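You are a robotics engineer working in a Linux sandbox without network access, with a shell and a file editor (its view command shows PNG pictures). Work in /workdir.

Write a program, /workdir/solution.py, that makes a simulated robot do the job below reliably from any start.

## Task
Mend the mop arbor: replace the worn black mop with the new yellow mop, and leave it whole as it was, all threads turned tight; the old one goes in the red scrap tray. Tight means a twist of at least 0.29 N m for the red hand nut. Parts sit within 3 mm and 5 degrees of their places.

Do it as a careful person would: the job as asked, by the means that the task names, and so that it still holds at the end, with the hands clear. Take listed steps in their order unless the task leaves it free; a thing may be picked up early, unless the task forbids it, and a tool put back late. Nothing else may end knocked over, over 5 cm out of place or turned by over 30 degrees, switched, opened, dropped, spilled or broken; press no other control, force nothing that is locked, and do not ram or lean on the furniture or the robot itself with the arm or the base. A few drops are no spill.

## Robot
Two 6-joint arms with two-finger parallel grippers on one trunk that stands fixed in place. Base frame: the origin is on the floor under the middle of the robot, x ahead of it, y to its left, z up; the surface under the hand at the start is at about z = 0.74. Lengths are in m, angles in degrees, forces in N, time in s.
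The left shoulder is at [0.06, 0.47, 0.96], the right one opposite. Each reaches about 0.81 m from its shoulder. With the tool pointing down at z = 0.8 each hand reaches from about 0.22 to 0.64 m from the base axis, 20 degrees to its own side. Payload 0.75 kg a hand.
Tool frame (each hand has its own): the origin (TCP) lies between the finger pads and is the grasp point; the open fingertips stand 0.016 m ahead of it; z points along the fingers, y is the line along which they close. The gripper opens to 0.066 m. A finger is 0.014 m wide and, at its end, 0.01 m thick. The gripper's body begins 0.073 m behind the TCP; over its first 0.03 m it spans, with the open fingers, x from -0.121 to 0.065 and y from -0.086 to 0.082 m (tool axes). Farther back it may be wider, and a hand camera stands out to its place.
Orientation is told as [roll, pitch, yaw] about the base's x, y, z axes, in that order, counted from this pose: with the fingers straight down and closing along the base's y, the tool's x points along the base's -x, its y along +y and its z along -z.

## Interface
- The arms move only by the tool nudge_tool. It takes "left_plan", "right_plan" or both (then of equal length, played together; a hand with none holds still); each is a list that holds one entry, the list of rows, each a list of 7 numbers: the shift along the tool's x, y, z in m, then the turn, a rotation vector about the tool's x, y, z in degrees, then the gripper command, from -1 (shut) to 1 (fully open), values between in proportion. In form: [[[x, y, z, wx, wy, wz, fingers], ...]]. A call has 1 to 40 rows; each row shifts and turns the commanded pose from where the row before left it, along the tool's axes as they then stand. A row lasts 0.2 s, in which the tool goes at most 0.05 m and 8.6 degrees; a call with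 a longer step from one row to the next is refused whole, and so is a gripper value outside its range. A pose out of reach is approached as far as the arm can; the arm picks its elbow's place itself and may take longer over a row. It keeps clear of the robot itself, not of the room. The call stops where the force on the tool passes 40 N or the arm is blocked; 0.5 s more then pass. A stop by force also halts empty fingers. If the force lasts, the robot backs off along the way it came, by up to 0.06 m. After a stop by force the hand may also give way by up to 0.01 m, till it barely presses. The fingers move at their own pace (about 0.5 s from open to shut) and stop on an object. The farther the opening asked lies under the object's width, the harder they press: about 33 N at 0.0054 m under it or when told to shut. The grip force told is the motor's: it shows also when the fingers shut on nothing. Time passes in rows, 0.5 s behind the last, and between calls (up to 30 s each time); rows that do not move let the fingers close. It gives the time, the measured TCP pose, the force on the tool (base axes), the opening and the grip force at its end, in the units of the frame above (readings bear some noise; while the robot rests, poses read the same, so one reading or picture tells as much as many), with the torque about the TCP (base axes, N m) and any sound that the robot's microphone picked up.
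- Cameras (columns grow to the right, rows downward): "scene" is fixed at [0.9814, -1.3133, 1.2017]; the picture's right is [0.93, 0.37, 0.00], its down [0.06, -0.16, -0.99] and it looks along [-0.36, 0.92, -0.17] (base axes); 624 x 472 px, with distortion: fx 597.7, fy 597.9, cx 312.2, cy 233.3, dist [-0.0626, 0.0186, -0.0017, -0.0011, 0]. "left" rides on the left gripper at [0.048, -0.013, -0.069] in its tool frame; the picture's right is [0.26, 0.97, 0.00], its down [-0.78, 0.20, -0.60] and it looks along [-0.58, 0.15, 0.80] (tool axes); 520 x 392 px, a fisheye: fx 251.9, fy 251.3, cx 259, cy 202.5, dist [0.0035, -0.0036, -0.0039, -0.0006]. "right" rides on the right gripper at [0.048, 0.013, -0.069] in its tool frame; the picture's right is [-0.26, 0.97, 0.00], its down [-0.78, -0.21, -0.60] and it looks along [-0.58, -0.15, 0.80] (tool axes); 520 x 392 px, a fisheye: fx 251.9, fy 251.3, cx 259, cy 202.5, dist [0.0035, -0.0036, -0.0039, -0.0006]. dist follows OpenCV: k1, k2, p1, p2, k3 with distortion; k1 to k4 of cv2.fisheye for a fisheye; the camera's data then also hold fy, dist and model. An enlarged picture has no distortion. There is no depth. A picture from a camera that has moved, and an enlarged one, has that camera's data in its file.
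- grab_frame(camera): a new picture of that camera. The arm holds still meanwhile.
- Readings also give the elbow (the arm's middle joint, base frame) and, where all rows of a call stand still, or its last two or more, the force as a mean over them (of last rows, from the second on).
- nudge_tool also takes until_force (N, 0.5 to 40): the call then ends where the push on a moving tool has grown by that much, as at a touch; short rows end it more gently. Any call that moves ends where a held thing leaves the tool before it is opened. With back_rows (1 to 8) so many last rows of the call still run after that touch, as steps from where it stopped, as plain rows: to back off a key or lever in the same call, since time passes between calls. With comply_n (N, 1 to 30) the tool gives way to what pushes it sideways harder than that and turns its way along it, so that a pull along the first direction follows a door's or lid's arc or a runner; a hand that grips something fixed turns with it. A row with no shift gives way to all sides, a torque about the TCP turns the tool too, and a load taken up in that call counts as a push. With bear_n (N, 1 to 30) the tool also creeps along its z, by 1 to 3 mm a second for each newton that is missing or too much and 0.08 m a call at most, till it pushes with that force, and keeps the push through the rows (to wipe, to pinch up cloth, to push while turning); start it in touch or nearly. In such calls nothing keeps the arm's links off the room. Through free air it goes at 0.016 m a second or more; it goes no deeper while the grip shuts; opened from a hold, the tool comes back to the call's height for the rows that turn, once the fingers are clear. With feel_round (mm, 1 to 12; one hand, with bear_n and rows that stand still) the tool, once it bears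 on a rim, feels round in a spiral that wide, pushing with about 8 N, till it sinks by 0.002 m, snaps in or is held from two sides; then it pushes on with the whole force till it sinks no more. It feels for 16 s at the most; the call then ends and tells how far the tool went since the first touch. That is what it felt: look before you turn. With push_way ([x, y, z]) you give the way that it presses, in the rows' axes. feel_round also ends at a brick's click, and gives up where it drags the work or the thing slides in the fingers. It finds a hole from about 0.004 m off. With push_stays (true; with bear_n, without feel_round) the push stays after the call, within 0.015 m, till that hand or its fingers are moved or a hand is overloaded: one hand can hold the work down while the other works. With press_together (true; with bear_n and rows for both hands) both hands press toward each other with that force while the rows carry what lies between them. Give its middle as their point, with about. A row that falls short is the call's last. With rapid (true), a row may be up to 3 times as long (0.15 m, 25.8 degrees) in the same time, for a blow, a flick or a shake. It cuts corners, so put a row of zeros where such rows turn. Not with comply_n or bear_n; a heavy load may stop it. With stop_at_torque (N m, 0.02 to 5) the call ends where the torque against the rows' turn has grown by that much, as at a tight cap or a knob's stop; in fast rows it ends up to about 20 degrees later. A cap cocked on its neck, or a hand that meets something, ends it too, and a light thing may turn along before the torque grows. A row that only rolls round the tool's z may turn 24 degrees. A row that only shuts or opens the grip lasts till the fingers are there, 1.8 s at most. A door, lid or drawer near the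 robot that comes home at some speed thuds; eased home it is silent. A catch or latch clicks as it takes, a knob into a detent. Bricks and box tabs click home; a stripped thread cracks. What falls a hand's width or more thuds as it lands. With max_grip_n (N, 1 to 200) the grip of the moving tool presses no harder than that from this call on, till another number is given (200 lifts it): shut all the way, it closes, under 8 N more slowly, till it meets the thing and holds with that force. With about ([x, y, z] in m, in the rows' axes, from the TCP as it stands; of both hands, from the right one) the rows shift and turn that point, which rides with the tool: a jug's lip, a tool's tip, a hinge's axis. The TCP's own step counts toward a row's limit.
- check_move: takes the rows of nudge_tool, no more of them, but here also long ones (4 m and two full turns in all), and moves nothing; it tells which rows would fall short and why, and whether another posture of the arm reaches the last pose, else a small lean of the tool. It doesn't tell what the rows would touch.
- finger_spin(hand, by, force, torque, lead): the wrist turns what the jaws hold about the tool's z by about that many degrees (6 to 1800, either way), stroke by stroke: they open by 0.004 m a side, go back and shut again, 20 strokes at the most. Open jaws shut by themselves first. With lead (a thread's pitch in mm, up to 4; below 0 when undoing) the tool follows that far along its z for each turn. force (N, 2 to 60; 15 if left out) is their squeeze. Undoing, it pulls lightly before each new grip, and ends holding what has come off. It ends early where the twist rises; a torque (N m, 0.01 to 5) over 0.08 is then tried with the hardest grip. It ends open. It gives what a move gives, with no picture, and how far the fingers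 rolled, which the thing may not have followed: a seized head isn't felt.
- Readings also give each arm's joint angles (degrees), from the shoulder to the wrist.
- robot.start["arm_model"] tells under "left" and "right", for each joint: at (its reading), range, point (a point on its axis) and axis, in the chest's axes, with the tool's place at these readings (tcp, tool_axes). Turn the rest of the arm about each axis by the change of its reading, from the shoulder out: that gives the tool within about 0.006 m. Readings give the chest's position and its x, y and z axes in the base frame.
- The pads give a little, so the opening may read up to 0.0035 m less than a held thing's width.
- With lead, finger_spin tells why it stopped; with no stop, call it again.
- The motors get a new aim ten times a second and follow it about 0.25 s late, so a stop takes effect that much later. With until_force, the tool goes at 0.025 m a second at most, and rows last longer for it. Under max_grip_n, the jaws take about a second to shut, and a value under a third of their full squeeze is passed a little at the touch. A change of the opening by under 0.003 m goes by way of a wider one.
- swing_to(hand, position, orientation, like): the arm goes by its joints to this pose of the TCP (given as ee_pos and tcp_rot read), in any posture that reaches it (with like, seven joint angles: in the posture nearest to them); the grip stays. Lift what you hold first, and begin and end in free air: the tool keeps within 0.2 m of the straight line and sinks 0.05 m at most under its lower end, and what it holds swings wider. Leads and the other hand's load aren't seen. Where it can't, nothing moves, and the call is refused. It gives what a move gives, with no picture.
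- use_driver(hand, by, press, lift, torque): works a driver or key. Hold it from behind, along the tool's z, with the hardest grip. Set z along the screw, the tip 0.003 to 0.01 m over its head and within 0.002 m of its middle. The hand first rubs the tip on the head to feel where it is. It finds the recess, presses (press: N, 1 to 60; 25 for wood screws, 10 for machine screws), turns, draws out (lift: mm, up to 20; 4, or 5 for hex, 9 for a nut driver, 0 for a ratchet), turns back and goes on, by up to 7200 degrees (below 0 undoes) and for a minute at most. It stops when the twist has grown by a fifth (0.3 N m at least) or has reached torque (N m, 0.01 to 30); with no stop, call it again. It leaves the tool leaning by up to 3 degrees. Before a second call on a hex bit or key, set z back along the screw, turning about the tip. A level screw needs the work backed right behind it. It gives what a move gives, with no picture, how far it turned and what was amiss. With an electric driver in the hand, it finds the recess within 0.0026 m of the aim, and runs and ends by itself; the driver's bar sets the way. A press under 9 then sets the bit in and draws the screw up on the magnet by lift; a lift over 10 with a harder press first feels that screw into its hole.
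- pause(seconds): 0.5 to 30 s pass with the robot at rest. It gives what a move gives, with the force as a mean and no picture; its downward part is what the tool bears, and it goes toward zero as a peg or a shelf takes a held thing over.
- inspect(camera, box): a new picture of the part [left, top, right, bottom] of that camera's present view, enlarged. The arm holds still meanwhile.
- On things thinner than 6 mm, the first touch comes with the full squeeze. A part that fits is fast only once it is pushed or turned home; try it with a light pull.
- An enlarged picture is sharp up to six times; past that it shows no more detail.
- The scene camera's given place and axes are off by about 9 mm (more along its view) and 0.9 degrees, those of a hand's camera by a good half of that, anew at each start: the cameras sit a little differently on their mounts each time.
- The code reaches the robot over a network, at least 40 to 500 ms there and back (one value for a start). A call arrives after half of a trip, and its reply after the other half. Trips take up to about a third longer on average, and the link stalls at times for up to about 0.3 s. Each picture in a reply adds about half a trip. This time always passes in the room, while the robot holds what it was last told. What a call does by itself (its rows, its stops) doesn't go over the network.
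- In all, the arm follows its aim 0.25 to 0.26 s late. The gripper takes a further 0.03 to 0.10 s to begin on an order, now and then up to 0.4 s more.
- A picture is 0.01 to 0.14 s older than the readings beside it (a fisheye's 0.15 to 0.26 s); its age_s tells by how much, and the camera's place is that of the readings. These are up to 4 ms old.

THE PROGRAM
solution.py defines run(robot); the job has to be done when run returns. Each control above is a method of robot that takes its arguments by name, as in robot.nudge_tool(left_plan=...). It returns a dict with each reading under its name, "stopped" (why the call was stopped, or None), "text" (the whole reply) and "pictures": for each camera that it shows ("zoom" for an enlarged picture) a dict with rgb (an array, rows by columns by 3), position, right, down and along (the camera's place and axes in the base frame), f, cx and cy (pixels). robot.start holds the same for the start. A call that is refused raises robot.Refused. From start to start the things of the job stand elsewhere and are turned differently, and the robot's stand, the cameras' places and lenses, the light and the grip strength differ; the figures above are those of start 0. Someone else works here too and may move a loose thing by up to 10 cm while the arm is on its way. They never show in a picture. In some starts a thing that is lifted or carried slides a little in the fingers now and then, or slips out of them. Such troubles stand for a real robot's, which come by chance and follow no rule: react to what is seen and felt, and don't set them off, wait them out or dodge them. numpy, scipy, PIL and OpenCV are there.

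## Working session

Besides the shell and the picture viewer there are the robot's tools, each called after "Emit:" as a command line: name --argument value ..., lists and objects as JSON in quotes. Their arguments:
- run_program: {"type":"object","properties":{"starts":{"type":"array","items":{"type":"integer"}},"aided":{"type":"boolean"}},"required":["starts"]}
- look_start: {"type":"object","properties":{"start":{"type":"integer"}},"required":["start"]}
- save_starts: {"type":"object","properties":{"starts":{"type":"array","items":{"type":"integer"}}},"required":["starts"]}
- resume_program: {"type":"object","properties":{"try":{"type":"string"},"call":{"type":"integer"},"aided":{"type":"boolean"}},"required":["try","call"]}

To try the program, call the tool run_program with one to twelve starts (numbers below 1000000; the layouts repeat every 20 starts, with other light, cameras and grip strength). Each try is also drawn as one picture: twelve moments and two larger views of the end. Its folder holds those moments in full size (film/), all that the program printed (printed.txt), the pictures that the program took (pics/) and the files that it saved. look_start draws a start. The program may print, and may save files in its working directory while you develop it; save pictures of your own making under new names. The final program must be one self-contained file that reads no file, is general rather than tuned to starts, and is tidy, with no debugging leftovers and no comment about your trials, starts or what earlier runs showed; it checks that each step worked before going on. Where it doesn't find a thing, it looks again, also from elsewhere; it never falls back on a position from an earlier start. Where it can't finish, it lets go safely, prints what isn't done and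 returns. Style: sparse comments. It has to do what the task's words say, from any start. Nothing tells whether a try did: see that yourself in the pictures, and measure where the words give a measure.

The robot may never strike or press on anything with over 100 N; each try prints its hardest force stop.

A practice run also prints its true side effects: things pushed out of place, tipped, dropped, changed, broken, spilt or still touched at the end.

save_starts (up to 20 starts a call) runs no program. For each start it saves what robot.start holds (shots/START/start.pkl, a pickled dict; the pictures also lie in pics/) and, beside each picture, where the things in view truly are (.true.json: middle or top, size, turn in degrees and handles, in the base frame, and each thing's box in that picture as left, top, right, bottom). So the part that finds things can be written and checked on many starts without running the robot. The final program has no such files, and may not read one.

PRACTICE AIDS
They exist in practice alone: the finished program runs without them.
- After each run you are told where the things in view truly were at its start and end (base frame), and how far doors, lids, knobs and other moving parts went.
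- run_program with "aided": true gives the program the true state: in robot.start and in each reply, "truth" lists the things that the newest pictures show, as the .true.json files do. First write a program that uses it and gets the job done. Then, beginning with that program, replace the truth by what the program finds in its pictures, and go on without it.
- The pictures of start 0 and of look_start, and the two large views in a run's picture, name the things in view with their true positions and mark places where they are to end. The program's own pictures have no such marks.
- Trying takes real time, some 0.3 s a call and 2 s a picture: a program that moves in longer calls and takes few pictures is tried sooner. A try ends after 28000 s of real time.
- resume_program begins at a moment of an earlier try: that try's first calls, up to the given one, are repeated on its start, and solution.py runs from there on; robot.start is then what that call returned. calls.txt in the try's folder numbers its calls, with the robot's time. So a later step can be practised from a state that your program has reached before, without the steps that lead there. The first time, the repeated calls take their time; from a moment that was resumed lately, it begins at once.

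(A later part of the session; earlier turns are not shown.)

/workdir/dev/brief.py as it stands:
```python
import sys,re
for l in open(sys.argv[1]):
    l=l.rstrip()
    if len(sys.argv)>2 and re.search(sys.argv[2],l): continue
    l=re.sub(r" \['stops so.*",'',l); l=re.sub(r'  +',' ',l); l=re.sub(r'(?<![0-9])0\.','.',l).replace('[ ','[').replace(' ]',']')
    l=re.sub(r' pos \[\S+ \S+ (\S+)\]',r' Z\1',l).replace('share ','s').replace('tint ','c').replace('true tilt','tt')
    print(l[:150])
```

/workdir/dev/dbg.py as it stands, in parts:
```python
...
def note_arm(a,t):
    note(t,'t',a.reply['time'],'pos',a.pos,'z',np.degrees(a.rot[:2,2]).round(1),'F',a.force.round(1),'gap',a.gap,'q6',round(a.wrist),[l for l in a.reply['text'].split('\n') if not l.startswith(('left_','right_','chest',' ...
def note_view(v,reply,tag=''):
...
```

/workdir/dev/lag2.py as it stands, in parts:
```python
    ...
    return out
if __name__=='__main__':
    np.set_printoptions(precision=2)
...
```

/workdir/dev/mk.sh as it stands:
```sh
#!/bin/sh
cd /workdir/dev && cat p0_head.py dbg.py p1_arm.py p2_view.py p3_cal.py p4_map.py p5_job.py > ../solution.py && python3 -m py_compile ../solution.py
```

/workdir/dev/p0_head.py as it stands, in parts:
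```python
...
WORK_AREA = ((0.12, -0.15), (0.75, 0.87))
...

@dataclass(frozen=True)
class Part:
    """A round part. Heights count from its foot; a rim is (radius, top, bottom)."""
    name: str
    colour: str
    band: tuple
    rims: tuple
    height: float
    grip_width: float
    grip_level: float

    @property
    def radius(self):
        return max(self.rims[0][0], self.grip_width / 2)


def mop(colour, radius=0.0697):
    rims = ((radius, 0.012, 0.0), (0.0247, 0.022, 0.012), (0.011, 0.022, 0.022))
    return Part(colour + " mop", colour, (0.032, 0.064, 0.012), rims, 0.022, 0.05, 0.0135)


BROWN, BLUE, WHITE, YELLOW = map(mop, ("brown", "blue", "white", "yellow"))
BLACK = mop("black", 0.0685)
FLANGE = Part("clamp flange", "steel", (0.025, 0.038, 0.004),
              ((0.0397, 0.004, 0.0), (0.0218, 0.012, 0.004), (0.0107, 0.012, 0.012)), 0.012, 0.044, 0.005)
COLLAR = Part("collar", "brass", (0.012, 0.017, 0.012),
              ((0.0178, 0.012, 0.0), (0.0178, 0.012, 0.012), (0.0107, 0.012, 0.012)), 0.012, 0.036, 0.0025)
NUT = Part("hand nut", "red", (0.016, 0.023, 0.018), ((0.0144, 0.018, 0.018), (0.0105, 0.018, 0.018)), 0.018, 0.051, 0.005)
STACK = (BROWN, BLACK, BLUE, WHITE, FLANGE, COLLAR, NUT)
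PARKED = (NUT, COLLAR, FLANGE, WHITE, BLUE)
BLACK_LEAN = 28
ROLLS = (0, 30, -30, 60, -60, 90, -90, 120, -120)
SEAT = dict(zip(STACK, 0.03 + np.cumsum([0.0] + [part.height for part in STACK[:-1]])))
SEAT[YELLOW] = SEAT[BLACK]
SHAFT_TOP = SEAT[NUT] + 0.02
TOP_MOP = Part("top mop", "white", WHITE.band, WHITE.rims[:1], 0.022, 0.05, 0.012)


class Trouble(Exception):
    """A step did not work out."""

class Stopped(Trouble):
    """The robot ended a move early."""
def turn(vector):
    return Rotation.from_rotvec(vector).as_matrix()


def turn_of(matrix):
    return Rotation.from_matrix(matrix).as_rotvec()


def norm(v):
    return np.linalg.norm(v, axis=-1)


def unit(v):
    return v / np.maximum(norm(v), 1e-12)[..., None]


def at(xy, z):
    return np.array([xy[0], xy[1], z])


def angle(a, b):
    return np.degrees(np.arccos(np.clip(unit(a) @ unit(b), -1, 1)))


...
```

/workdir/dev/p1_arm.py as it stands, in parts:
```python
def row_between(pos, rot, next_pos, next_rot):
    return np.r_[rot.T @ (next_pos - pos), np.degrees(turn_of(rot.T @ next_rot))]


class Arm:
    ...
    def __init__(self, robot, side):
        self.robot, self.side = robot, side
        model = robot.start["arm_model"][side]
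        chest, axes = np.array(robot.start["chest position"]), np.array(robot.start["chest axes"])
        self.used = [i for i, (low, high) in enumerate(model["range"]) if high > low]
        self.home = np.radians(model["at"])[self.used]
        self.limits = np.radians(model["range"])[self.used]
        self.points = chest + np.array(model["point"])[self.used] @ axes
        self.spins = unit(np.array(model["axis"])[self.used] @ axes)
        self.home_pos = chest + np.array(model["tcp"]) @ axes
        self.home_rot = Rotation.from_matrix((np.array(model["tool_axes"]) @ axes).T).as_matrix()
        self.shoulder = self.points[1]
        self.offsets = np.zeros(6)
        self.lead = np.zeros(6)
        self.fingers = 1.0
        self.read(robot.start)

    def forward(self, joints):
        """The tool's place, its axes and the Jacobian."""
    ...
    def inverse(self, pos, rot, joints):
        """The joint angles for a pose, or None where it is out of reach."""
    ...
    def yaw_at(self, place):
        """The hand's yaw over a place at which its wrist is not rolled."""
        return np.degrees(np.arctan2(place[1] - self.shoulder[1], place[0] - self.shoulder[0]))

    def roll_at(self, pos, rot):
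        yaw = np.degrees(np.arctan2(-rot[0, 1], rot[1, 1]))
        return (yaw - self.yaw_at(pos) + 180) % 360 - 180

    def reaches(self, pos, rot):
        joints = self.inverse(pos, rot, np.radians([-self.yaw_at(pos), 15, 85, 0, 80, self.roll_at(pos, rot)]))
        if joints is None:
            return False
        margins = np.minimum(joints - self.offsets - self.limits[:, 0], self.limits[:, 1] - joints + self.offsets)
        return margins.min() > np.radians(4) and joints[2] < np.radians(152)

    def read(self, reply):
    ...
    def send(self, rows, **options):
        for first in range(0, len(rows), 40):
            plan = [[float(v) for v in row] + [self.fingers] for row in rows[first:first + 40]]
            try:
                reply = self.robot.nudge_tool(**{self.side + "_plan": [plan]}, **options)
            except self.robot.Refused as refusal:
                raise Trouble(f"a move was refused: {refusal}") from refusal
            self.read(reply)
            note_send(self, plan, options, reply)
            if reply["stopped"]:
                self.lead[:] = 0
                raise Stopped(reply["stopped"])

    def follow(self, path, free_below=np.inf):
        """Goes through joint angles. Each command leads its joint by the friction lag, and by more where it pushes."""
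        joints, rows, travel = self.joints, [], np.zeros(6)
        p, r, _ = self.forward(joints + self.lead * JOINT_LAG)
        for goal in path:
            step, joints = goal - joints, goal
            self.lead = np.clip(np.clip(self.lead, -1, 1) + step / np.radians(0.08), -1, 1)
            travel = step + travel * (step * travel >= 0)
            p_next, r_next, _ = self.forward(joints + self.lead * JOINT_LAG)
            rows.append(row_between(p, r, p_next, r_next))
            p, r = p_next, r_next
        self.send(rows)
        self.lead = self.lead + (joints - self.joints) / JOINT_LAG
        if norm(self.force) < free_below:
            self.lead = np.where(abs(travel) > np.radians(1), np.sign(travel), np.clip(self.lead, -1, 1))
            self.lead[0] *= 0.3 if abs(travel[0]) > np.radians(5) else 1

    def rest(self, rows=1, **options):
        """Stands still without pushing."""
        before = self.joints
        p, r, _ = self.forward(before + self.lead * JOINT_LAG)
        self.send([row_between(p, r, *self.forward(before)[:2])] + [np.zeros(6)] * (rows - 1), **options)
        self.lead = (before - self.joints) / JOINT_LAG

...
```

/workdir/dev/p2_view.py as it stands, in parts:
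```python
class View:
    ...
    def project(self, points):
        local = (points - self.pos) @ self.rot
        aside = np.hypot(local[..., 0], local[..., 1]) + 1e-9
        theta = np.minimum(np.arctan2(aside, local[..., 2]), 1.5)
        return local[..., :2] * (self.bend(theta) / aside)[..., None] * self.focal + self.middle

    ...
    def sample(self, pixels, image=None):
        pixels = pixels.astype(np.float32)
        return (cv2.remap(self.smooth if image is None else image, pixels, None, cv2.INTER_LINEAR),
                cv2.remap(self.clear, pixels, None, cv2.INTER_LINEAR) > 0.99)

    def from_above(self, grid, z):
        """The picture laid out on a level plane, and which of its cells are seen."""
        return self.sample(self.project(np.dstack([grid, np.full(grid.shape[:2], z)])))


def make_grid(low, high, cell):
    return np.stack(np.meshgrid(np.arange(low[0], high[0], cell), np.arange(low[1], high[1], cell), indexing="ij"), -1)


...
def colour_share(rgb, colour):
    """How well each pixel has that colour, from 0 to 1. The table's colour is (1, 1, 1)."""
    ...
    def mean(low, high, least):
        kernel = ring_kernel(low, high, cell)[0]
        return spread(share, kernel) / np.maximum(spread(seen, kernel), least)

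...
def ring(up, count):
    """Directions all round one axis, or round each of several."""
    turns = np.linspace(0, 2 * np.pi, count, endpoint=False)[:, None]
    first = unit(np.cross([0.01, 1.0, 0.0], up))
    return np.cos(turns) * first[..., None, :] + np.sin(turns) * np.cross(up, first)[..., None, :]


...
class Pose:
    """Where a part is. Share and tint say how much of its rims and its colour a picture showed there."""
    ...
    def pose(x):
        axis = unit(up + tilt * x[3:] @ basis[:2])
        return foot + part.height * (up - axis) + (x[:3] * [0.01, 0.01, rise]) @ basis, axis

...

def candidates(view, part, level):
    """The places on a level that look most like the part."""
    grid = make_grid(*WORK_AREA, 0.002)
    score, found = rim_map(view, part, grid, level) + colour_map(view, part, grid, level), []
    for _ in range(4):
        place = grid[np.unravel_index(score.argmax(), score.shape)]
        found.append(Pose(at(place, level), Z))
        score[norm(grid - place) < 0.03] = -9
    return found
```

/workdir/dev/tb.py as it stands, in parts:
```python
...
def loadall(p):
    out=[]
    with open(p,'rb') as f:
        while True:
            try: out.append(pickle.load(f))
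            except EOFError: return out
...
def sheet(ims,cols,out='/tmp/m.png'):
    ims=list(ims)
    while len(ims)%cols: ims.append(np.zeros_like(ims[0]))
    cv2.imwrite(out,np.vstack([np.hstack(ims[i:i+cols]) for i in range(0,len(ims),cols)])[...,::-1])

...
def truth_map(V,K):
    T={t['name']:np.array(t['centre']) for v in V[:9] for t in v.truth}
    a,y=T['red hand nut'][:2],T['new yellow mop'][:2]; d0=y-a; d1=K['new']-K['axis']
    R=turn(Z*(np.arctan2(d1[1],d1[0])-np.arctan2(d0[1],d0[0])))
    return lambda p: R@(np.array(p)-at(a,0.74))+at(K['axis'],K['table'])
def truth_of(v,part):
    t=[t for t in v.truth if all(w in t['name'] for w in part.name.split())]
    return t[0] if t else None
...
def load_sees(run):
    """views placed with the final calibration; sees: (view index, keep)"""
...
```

View /tmp/m.png

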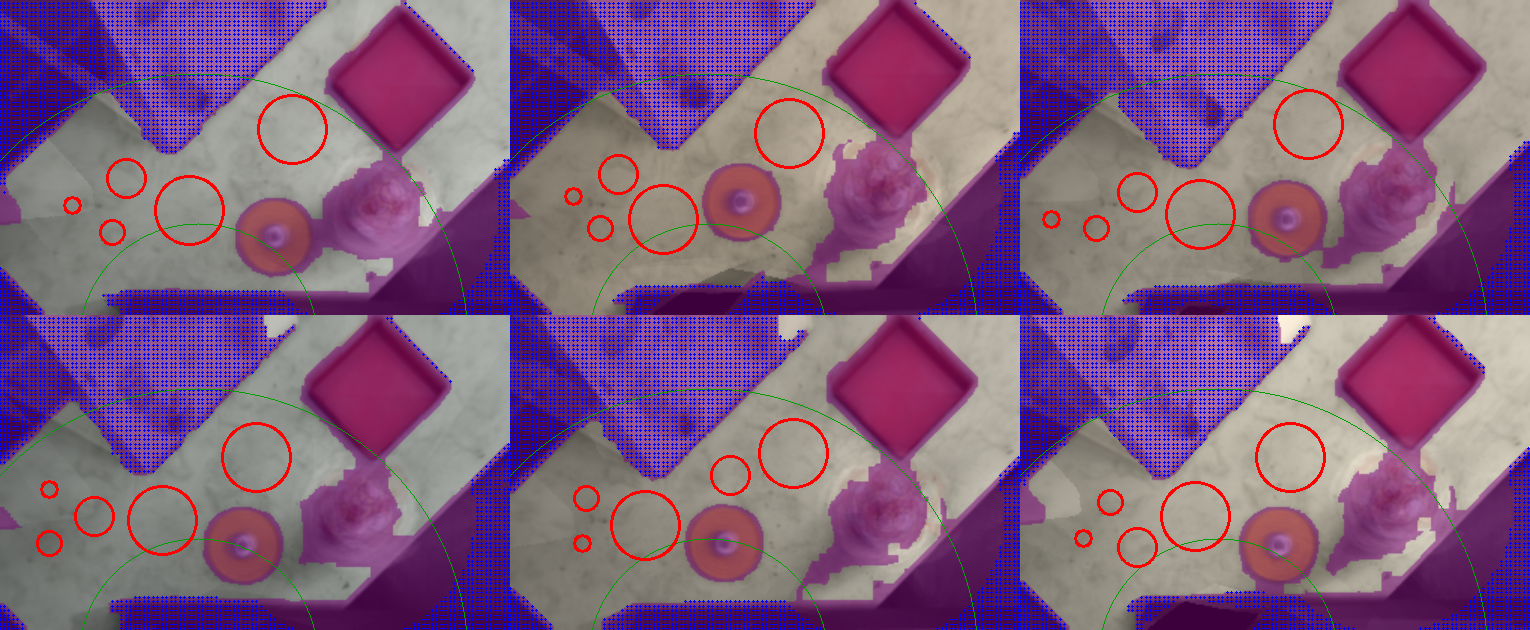

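```bash
cd /workdir/dev; for f in $(grep -l -E "left the tool|has slipped" ../runs/0[12]*/out.txt); do echo "### $f"; python3 brief.py $f | grep -E -B3 -A4 "^TROUBLE.*(left the tool|has slipped)" | grep -v -E "grip axes|^TROUBLE stopped" | cut -c1-135 | head -30; done 2>/dev/null | head -90
```

```text
### ../runs/014_start2/out.txt
### ../runs/019_start7/out.txt
gripped t 210.3 Z.8888 z [.1 .2] F [-3.2 4.1 1.] gap .0349 q6 0
slide 5.5 of 6.0 [-1. -.5] t 211.5 Z.8943 z [.9 -1.1] F [6.7 -9.8 -2.6] gap .0349 q6 0
slide 11.9 of 12.0 [-.6 .5] t 213.6 Z.9062 z [.9 -1.2] F [1.9 -4.6 -.2] gap .0192 q6 0
TROUBLE the collar has slipped 213.6 [.3406 .1236 .9062]
== collar 1 216.8
 see 19 collar [.3407 .1239 .8708] tilt .9 s.66 c.74 moved [.7 -.5 -16.4] err [.1 .1 1.1] tt 0
spot collar [.291 .678 .7397]
 see 21 collar [.3412 .1237 .8696] tilt 2.1 s.93 c1.00 moved [.5 -.2 -1.2] err [.7 -.4 -.1] tt 0
--
slide 11.2 of 12.0 [-.7 1.2] t 484.2 Z.8395 z [16.4 -21.1] F [2.9 -.9 -7.7] gap .0493 q6 -4
slide 10.6 of 12.0 [-.9 .9] t 485.8 Z.8502 z [16.1 -20.9] F [3.1 -2.4 -9.] gap .0493 q6 -4
slide 11.9 of 12.0 [-2.9 1.4] t 487.1 Z.8621 z [16. -21.] F [.3 1. -5.8] gap .0395 q6 -4
TROUBLE the black mop has slipped 487.1 [.3341 .1298 .8621]
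== black mop 1 491.4
 see 43 black mop [.3298 .1303 .8282] tilt 1.0 s.33 c.37 moved [-7.7 5. -3.2] err [-10.9 6.3 36.5] tt 0
 see 43 black mop [.3321 .1247 .8096] tilt 17.3 s.37 c.63 moved [-5.5 -.5 -21.7] err [-5.3 1.8 17.4] tt 0
 see 44 black mop [.3537 .4384 .7452] tilt 1.1 s.87 c.00 moved [-.3 -3.6 5.5] err [13. 314.5 -46.5] tt 0
--
down [.9 -2.3 1.5] t 586.7 Z.7682 z [-.1 .5] F [-3.4 2.1 3.4] gap .0658 q6 30
gripped t 589.3 Z.7681 z [. .2] F [-1. .1 3.6] gap .0479 q6 30
STOP stopped in row 4 (left hand): the held thing left the tool; the commanded pose is now the t 591.6 Z.7955 z [.5 -.7] F [.4 -.8 .] g
== yellow mop 1 596.8
 see 53 yellow mop [.2838 .278 .7576] tilt 7.7 s.35 c1.00 moved [-10.9 1.5 -10.] err [-7.9 -.2 17.8] tt 0
 see 53 yellow mop [.2928 .2791 .7402] tilt .2 s.89 c1.00 moved [-1.8 2.6 -27.3] err [. -.1 .5] tt 0
### ../runs/020_start1/out.txt
 see 50 blue mop [.3648 .4617 .763] tilt .5 s.85 c1.00 moved [-.5 -.2 -.2] err [. .8 .2] tt 1
 held [4.2 -.5 29.7] -.0533
STOP stopped in row 8 (left hand): the held thing left the tool; the commanded pose is now the t 474.7 Z.9123 z [1.4 -.1] F [.5 . 2.6] 
== blue mop 1 477.8
 see 51 blue mop [.3619 .4502 .8818] tilt .8 s.27 c.23 moved [-3.6 -12.6 -.8] err [-4.9 -12.6 145.] tt 0
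 see 51 blue mop [.3487 .4453 .8775] tilt 28.8 s.37 c.26 moved [-16.8 -17.5 -5.1] err [-18.5 -12.3 139.3] tt 0
### ../runs/021_start9/out.txt
slide 11.2 of 6.0 [-.6 .6] t 145.5 Z.9309 z [.2 -.1] F [1.6 -.2 -6.2] gap .0508 q6 149
 set down (.3, -30, 0)
STOP stopped in row 9 (left hand): the held thing left the tool; the commanded pose is now the t 151.9 Z.9631 z [.8 -1.4] F [-5.5 2.3 -
== hand nut 1 154.3
 see 16 hand nut [.3357 .3245 .9412] tilt 1.4 s.17 c.00 moved [3.6 1.7 1.7] err [43.7 64.9 186.8] tt 90
 see 16 hand nut [.3046 .3504 .9444] tilt 11.1 s.37 c.00 moved [-27.6 27.6 4.9] err [14.1 89.7 189.9] tt 90
```

```bash
cd /workdir/dev; python3 - <<'E'
from tb import *
D=loadall('/workdir/runs/021_start6/sends.pkl')
k=0
for i,d in enumerate(D):
    t=[l for l in d['text'].split('\n') if not l.startswith(('left_','right_','chest','time','left joints','stops so'))]
    if any('reach' in l for l in t):
        print(i,d['t'],len(d['rows']),d['stopped'],t,np.degrees(d['q']).round(0)); k+=1
        if k>2: break
import collections,re,glob
C=collections.Counter()
for f in glob.glob('/workdir/runs/02*/sends.pkl'):
    for d in loadall(f):
        for l in d['text'].split('\n'):
            if not l.startswith(('left_','right_','chest','time','stops so')): C[re.sub(r'[-0-9.]+','N',l)[:150]]+=1
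for l,c in C.most_common(25): print(c,l)
st=[d['keep']['start'] for d in loadall('/workdir/runs/021_start6/views.pkl') if 'keep' in d and 'start' in d['keep']][0]
print(st['arm_model']['left']['range'])
E
```

```text
142 248.8 28 None ['left hand out of reach, approached as far as the arm can: row 21 (row 21: joint 6 at its end (1 is at the shoulder); short by 0.012 m and 4.0 degrees)'] [  -2.   -2.  112.   -1.   71. -175.]
143 249.7 11 None ['left hand out of reach, approached as far as the arm can: row 1 (row 1: joint 6 at its end (1 is at the shoulder); short by 0.021 m and 4.0 degrees)'] [  -2.   -2.  112.   -1.   71. -175.]
145 251.9 27 None ['left hand out of reach, approached as far as the arm can: row 1 (row 1: joint 6 at its end (1 is at the shoulder); short by 0.008 m and 1.0 degrees)'] [  -2.   -2.  113.   -2.   71. -175.]
6129 left joints allow a turn about the tool's z of: [N, N]
29 left hand out of reach, approached as far as the arm can: row N (row N: joint N at its end (N is at the shoulder); short by N m and N degrees)
11 stopped in row N (left hand): the torque grew by the amount asked; the commanded pose is now the measured one
4 heard: thud
2 stopped in row N (left hand): the held thing left the tool; the commanded pose is now the measured one
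[[-175.0, 175.0], [-104.0, 70.0], [0.0, 0.0], [2.0, 178.0], [-175.0, 175.0], [-105.0, 126.0], [-175.0, 175.0]]
```

```bash
cd /workdir/dev; mkdir -p v1; cp p?_*.py dbg.py v1/; python3 - <<'E'
import re
def sub(f,a,b,n=1):
    s=open(f).read(); assert s.count(a)>=1,(f,a); 
    if n==1: assert s.count(a)==1,(f,a,s.count(a))
    open(f,'w').write(s.replace(a,b))
f='p0_head.py'
s=open(f).read()
i=s.index('@dataclass(frozen=True)'); j=s.index('STACK = (')
s=s[:i]+'''@dataclass(frozen=True)
class Part:
    """A round part; heights count from its foot.

    solids: (colour, radius, bottom, top) of its cylinders, the widest first
    rims: (radius, top, bottom) of the circles that show in a picture
    band: (inner radius, outer radius, height) of the ring that has its main colour
    """
    name: str
    solids: tuple
    rims: tuple
    band: tuple
    grip_width: float
    grip_level: float

    @property
    def colour(self):
        return self.solids[0][0]

    @property
    def radius(self):
        return self.solids[0][1]

    @property
    def height(self):
        return max(solid[3] for solid in self.solids)


def mop(colour, radius=0.0697):
    return Part(colour + " mop", ((colour, radius, 0.0, 0.012), ("steel", 0.025, 0.012, 0.022)),
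                ((radius, 0.012, 0.0), (0.0247, 0.022, 0.012), (0.011, 0.022, 0.022)),
                (0.032, 0.064, 0.012), 0.05, 0.0135)


BROWN, BLUE, WHITE, YELLOW = map(mop, ("brown", "blue", "white", "yellow"))
BLACK = mop("black", 0.0685)
FLANGE = Part("clamp flange", (("steel", 0.0397, 0.0, 0.004), ("steel", 0.022, 0.004, 0.012)),
              ((0.0397, 0.004, 0.0), (0.0218, 0.012, 0.004), (0.0107, 0.012, 0.012)),
              (0.025, 0.038, 0.004), 0.044, 0.005)
COLLAR = Part("collar", (("brass", 0.018, 0.0, 0.012),),
              ((0.0178, 0.012, 0.0), (0.0178, 0.012, 0.012), (0.0107, 0.012, 0.012)),
              (0.012, 0.017, 0.012), 0.036, 0.0025)
NUT = Part("hand nut", (("red", 0.025, 0.0105, 0.0179), ("brass", 0.0145, 0.0, 0.018)),
           ((0.0144, 0.018, 0.018), (0.0105, 0.018, 0.018)),
           (0.016, 0.023, 0.018), 0.051, 0.005)
TOP_MOP = Part("top mop", WHITE.solids, WHITE.rims[:1], WHITE.band, 0.05, 0.0135)
BORE = 0.0105
'''+s[j:]
s=s.replace('TOP_MOP = Part("top mop", "white", WHITE.band, WHITE.rims[:1], 0.022, 0.05, 0.012)\n','')
s=s.replace('BLACK_LEAN = 28\n','TUMBLING = (NUT, COLLAR)\nBLACK_LEAN = 28\nLEANS = (-38, 58)\n')
open(f,'w').write(s)

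f='p1_arm.py'
sub(f,'''def row_between(pos, rot, next_pos, next_rot):
    return np.r_[rot.T @ (next_pos - pos), np.degrees(turn_of(rot.T @ next_rot))]
''','''def rows_between(pos, rot, next_pos, next_rot):
    shift, swing = rot.T @ (next_pos - pos), turn_of(rot.T @ next_rot)
    count = int(max(norm(shift) / 0.048, np.degrees(norm(swing)) / 8.4)) + 1
    return [np.r_[turn(-swing * i / count) @ shift, np.degrees(swing)] / count for i in range(count)]
''')
sub(f,'rows.append(row_between(p, r, p_next, r_next))','rows += rows_between(p, r, p_next, r_next)')
sub(f,'self.send([row_between(p, r, *self.forward(before)[:2])] + ','self.send(rows_between(p, r, *self.forward(before)[:2]) + ')
sub(f,'''    def reaches(self, pos, rot):
        joints = self.inverse(pos, rot, np.radians([-self.yaw_at(pos), 15, 85, 0, 80, self.roll_at(pos, rot)]))
        if joints is None:
            return False
        margins = np.minimum(joints - self.offsets - self.limits[:, 0], self.limits[:, 1] - joints + self.offsets)
        return margins.min() > np.radians(4) and joints[2] < np.radians(152)
''','''    def leeway(self, joints):
        """How many degrees the joints are from their ends."""
        joints = joints - self.offsets
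        return np.degrees(np.minimum(joints - self.limits[:, 0], self.limits[:, 1] - joints).min())

    def reaches(self, pos, rot):
        joints = self.inverse(pos, rot, np.radians([-self.yaw_at(pos), 15, 85, 0, 80, self.roll_at(pos, rot)]))
        return joints is not None and self.leeway(joints) > 4 and joints[2] < np.radians(152)
''')
sub(f,'''            if reply["stopped"]:
                self.lead[:] = 0
                raise Stopped(reply["stopped"])
''','''            if reply["stopped"] or "out of reach" in reply["text"]:
                self.lead[:] = 0
                raise Stopped(reply["stopped"] or "a move fell short")
''')
sub(f,'''            if joints is None:
                raise Trouble("a pose is out of reach")
''','''            if joints is None or self.leeway(joints) < -1:
                raise Trouble("a pose is out of reach")
''')

f='p2_view.py'
sub(f,'''    @property
    def tilt(self):
        return angle(self.up, Z)
''','''    @property
    def tilt(self):
        return angle(self.up, Z)

    @property
    def toppled(self):
        return self.tilt > 40


def outline(part, pose):
    """Points round the edges of the part's solids."""
    out = ring(pose.up, 36)
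    return np.vstack([pose.foot + level * pose.up + radius * out
                      for _, radius, *levels in part.solids for level in levels])
''')
sub(f,'''def candidates(view, part, level):''','''def covered(part, eye, sights, feet, ups):
    """For many poses, the solid that each sight line meets first, or -1 where it meets none."""
    eye = eye - feet
    height, climb = (eye * ups).sum(1)[:, None], ups @ sights.T + 1e-9
    a, b, c = 1 + 1e-9 - climb ** 2, eye @ sights.T - height * climb, norm(eye)[:, None] ** 2 - height ** 2
    nearest, first = np.full(a.shape, np.inf), np.full(a.shape, -1)
    for index, (_, radius, bottom, top) in enumerate(part.solids):
        root = np.sqrt(np.maximum(b * b - a * (c - radius ** 2), 0))
        faces = (bottom - height) / climb, (top - height) / climb
        enter = np.maximum(np.minimum(*faces), (-b - root) / a)
        met = enter < np.minimum(np.minimum(np.maximum(*faces), (root - b) / a), nearest)
        nearest[met], first[met] = enter[met], index
    ends = np.array([-height / climb, (part.height - height) / climb])
    first[(a * ends ** 2 + 2 * b * ends + c < BORE ** 2).all(0)] = -1
    return first


def locate_by_colour(view, part, guess, aside, rise, tilt, count=480):
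    """Like locate, for a part that may lie any way up: matches its solids to the patches of their colours."""
    random = np.random.default_rng(0)
    level = np.mean(part.solids[0][2:])
    middle = guess.foot + level * guess.up
    sight = unit(middle - view.pos)
    basis = np.vstack([ring(sight, 4)[:2], sight])
    reach = part.radius + aside + 0.004
    points = middle + make_grid((-reach, -reach), (reach, reach), reach / 24) @ basis[:2]
    rgb, seen = view.sample(view.project(points))
    sights = unit(points - view.pos)[seen]
    shares = np.array([colour_share(rgb[seen] / view.white, solid[0]) for solid in part.solids])

    def scores(shifts, ups):
        first = covered(part, view.pos, sights, middle + shifts @ basis - level * ups, ups)
        hits = sum((first == index) @ share for index, share in enumerate(shares))
        area = np.maximum((first >= 0).sum(1), 20)
        return 2 * hits / (area + shares.sum()), hits / area

    limits = np.array([aside, aside, rise])
    shifts = random.uniform(-0.6, 0.6, (2 * count, 3)) * limits
    ups = unit(guess.up + np.radians(tilt) / 2 * random.normal(size=(2 * count, 3)))
    for scatter in (0.3, 0.2, 0.12, 0.07, 0.04, 0.02):
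        best = np.repeat(np.argsort(-scores(shifts, ups)[0])[:16], count // 16)
        jitter = scatter * random.normal(size=(2, count, 3))
        shifts = np.clip(shifts[best] + jitter[0] * [0.008, 0.008, rise], -limits, limits)
        ups = unit(ups[best] + jitter[1] * min(1.0, np.radians(2 * tilt)))
    match, filled = scores(shifts, ups)
    best = match.argmax()
    return Pose(middle + shifts[best] @ basis - level * ups[best], ups[best], 2 * match[best] - 1, filled[best])


def patches(view, part, level):
    """Where on a level the picture has a patch of the part's colour and about its size."""
    grid = make_grid(*WORK_AREA, 0.002)
    rgb, seen = view.from_above(grid, level + part.height)
    mask = seen & (colour_share(rgb / view.white, part.colour) > 0.5)
    _, _, stats, middles = cv2.connectedComponentsWithStats(mask.astype(np.uint8))
    size = stats[:, cv2.CC_STAT_AREA] * 0.002 ** 2 / (np.pi * part.radius ** 2)
    return [Pose(at(grid[0, 0] + 0.002 * middle[::-1], level), Z) for middle in middles[(size > 0.12) & (size < 3)]]


def candidates(view, part, level):''')
E
cat > t15.py <<'E'
from tb import *
import time
def draw2(v,part,p,size=256):
    c=v.project(p.foot+part.height/2*p.up); h=int(min(200,1.6*part.radius*v.focal[0]/norm(p.foot-v.pos)))
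    im=cv2.resize(cv2.getRectSubPix(v.rgb,(2*h,2*h),tuple(map(float,c))),(size,size),interpolation=cv2.INTER_CUBIC)
    for q in v.project(outline(part,p)):
        q=(q-c)*size/(2*h)+size/2-0.5; cv2.circle(im,(int(round(q[0])),int(round(q[1]))),1,(0,255,0),-1)
    cv2.putText(im,'%.2f %.2f %d'%(p.share,p.tint,p.tilt),(3,14),0,0.5,(255,0,255),1); return im
if __name__=='__main__':
    arm,V,S,K=load_sees('021_start9'); ims=[]
    M=truth_map([V[i] for i in range(9)],K)
    for n in (17,18,19,20,21,22,23,25,26,28,29,31):
        v=V[n]; t=truth_of(v,NUT)
        for g in patches(v,NUT,K['table']):
            t0=time.time(); p=locate_by_colour(v,NUT,g,0.012,0.012,180)
            e=p.foot+0.009*p.up-M(t['centre']); print(n,g.foot,'err',(e*1000).round(1),'tilt %.0f head %.0f s %.2f c %.2f  t %.1f'%(p.tilt,np.degrees(np.arctan2(p.up[1],p.up[0])),p.share,p.tint,time.time()-t0))
            if norm(e)<0.05: ims.append(draw2(v,NUT,p))
    sheet(ims,6)
E
OMP_NUM_THREADS=1 python3 t15.py
```

```text
17 [0.2951 0.2538 0.7374] err [-0.9  0.7 -6.6] tilt 95 head -43 s 0.70 c 0.82  t 1.9
17 [0.7213 0.343  0.7374] err [436.1  88.9 -24.4] tilt 84 head -99 s -0.22 c 0.27  t 2.0
18 [0.2923 0.2561 0.7374] err [-1.5  0.1 -5. ] tilt 86 head -44 s 0.63 c 0.82  t 2.0
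19 [0.2938 0.2524 0.7374] err [-2.1 -0.3 -6.3] tilt 96 head -44 s 0.72 c 0.82  t 2.2
20 [0.2941 0.2547 0.7374] err [-1.   0.2 -3.6] tilt 98 head -45 s 0.63 c 0.79  t 2.1
20 [0.7153 0.3424 0.7374] err [425.4  90.  -21.6] tilt 87 head -100 s -0.23 c 0.26  t 2.0
21 [0.2904 0.2628 0.7374] err [-1.2  1.8 -4.5] tilt 84 head -45 s 0.56 c 0.73  t 1.8
21 [0.5899 0.5523 0.7374] err [296.9 300.3 -17.4] tilt 36 head 55 s -0.21 c 0.35  t 2.0
22 [0.2984 0.2493 0.7374] err [ -2.1 -11.8 -17.4] tilt 95 head -42 s 0.75 c 0.82  t 1.6
22 [0.5246 0.155  0.7374] err [ 232.  -112.4   -6.3] tilt 8 head 136 s 0.37 c 0.78  t 0.7
23 [0.2911 0.2302 0.7374] err [ -4.3 -11.5  -9.5] tilt 93 head -49 s 0.58 c 0.82  t 2.0
23 [0.5048 0.066  0.7374] err [ 213.1 -184.5   -7.4] tilt 98 head 88 s -0.03 c 0.73  t 1.1
26 [0.2902 0.2323 0.7374] err [-3.9 -9.3 -9.9] tilt 94 head -47 s 0.59 c 0.83  t 2.0
29 [0.2858 0.2364 0.7374] err [-5.2 -7.  -8.5] tilt 92 head -46 s 0.69 c 0.86  t 2.3
31 [0.2588 0.174  0.7374] err [-31.5 -65.3 -22.1] tilt 91 head -68 s 0.27 c 0.76  t 1.9
```

View /tmp/m.png

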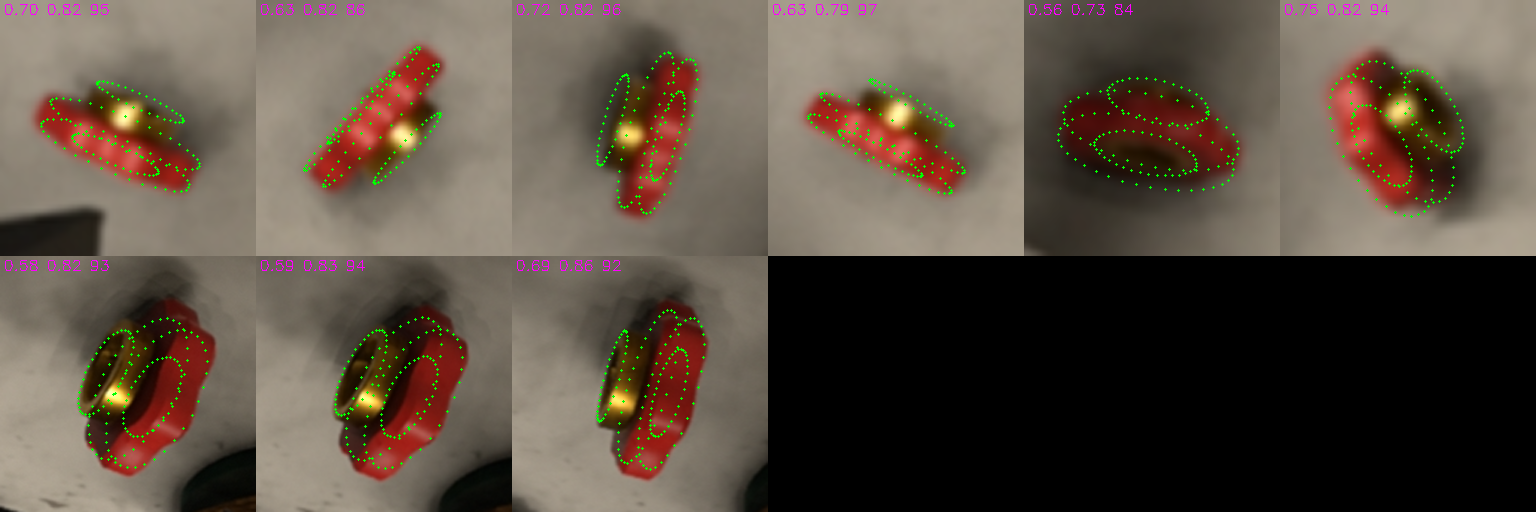

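```bash
cd /workdir/dev; python3 - <<'E'
def sub(f,a,b,n=1):
    s=open(f).read(); assert s.count(a)==n,(f,a,s.count(a))
    open(f,'w').write(s.replace(a,b))
f='p2_view.py'
sub(f,'''    shares = np.array([colour_share(rgb[seen] / view.white, solid[0]) for solid in part.solids])
''','''    brightened = 3 * rgb[seen] / view.white
    shares = np.array([colour_share(brightened, solid[0]) for solid in part.solids])
''')
sub(f,'''    eye = eye - feet
''','''    eye, sights, ups = (np.float32(v) for v in (eye - feet, sights, ups))
''')
sub(f,'''ups @ sights.T + 1e-9
    a, b, c = 1 + 1e-9 - climb ** 2,''','''ups @ sights.T + 1e-7
    a, b, c = 1.00001 - climb ** 2,''')
sub(f,"np.full(a.shape, np.inf), np.full(a.shape, -1)","np.full_like(a, np.inf), np.full(a.shape, -1, np.int8)")
E
OMP_NUM_THREADS=1 python3 t15.py
```

```text
17 [0.2951 0.2538 0.7374] err [-1.1  0.9 -0.1] tilt 93 head -44 s 0.71 c 0.83  t 1.0
17 [0.7213 0.343  0.7374] err [431.9  88.8 -23.5] tilt 84 head -100 s -0.22 c 0.27  t 1.1
18 [0.2923 0.2561 0.7374] err [-2.8  2.7  0.5] tilt 100 head -45 s 0.62 c 0.77  t 1.2
19 [0.2938 0.2524 0.7374] err [-2.4 -1.  -8.6] tilt 97 head -45 s 0.71 c 0.82  t 1.2
20 [0.2941 0.2547 0.7374] err [-1.6 -0.3 -9.3] tilt 99 head -43 s 0.62 c 0.79  t 1.2
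20 [0.7153 0.3424 0.7374] err [426.8  81.8 -26.3] tilt 65 head 89 s -0.23 c 0.26  t 1.1
21 [0.2904 0.2628 0.7374] err [-2.   1.6 -6. ] tilt 85 head -40 s 0.58 c 0.77  t 1.3
21 [0.5899 0.5523 0.7374] err [304.5 298.5 -20.6] tilt 38 head 53 s -0.20 c 0.37  t 1.1
22 [0.2984 0.2493 0.7374] err [-1.2 -5.3 -8.2] tilt 93 head -41 s 0.75 c 0.82  t 0.9
22 [0.5246 0.155  0.7374] err [ 227.9 -108.1   -3.1] tilt 4 head 90 s 0.36 c 0.76  t 0.4
23 [0.2911 0.2302 0.7374] err [ -4.2 -10.9  -9.8] tilt 99 head -48 s 0.57 c 0.82  t 1.0
23 [0.5048 0.066  0.7374] err [ 211.1 -186.5  -13.4] tilt 89 head 85 s -0.04 c 0.70  t 0.4
26 [0.2902 0.2323 0.7374] err [ -3.9  -8.6 -10.4] tilt 99 head -49 s 0.59 c 0.82  t 1.0
29 [0.2858 0.2364 0.7374] err [-5.7 -6.9 -8.1] tilt 96 head -45 s 0.67 c 0.84  t 1.0
31 [0.2588 0.174  0.7374] err [-31.4 -64.7 -23.2] tilt 94 head -70 s 0.27 c 0.74  t 0.9
```

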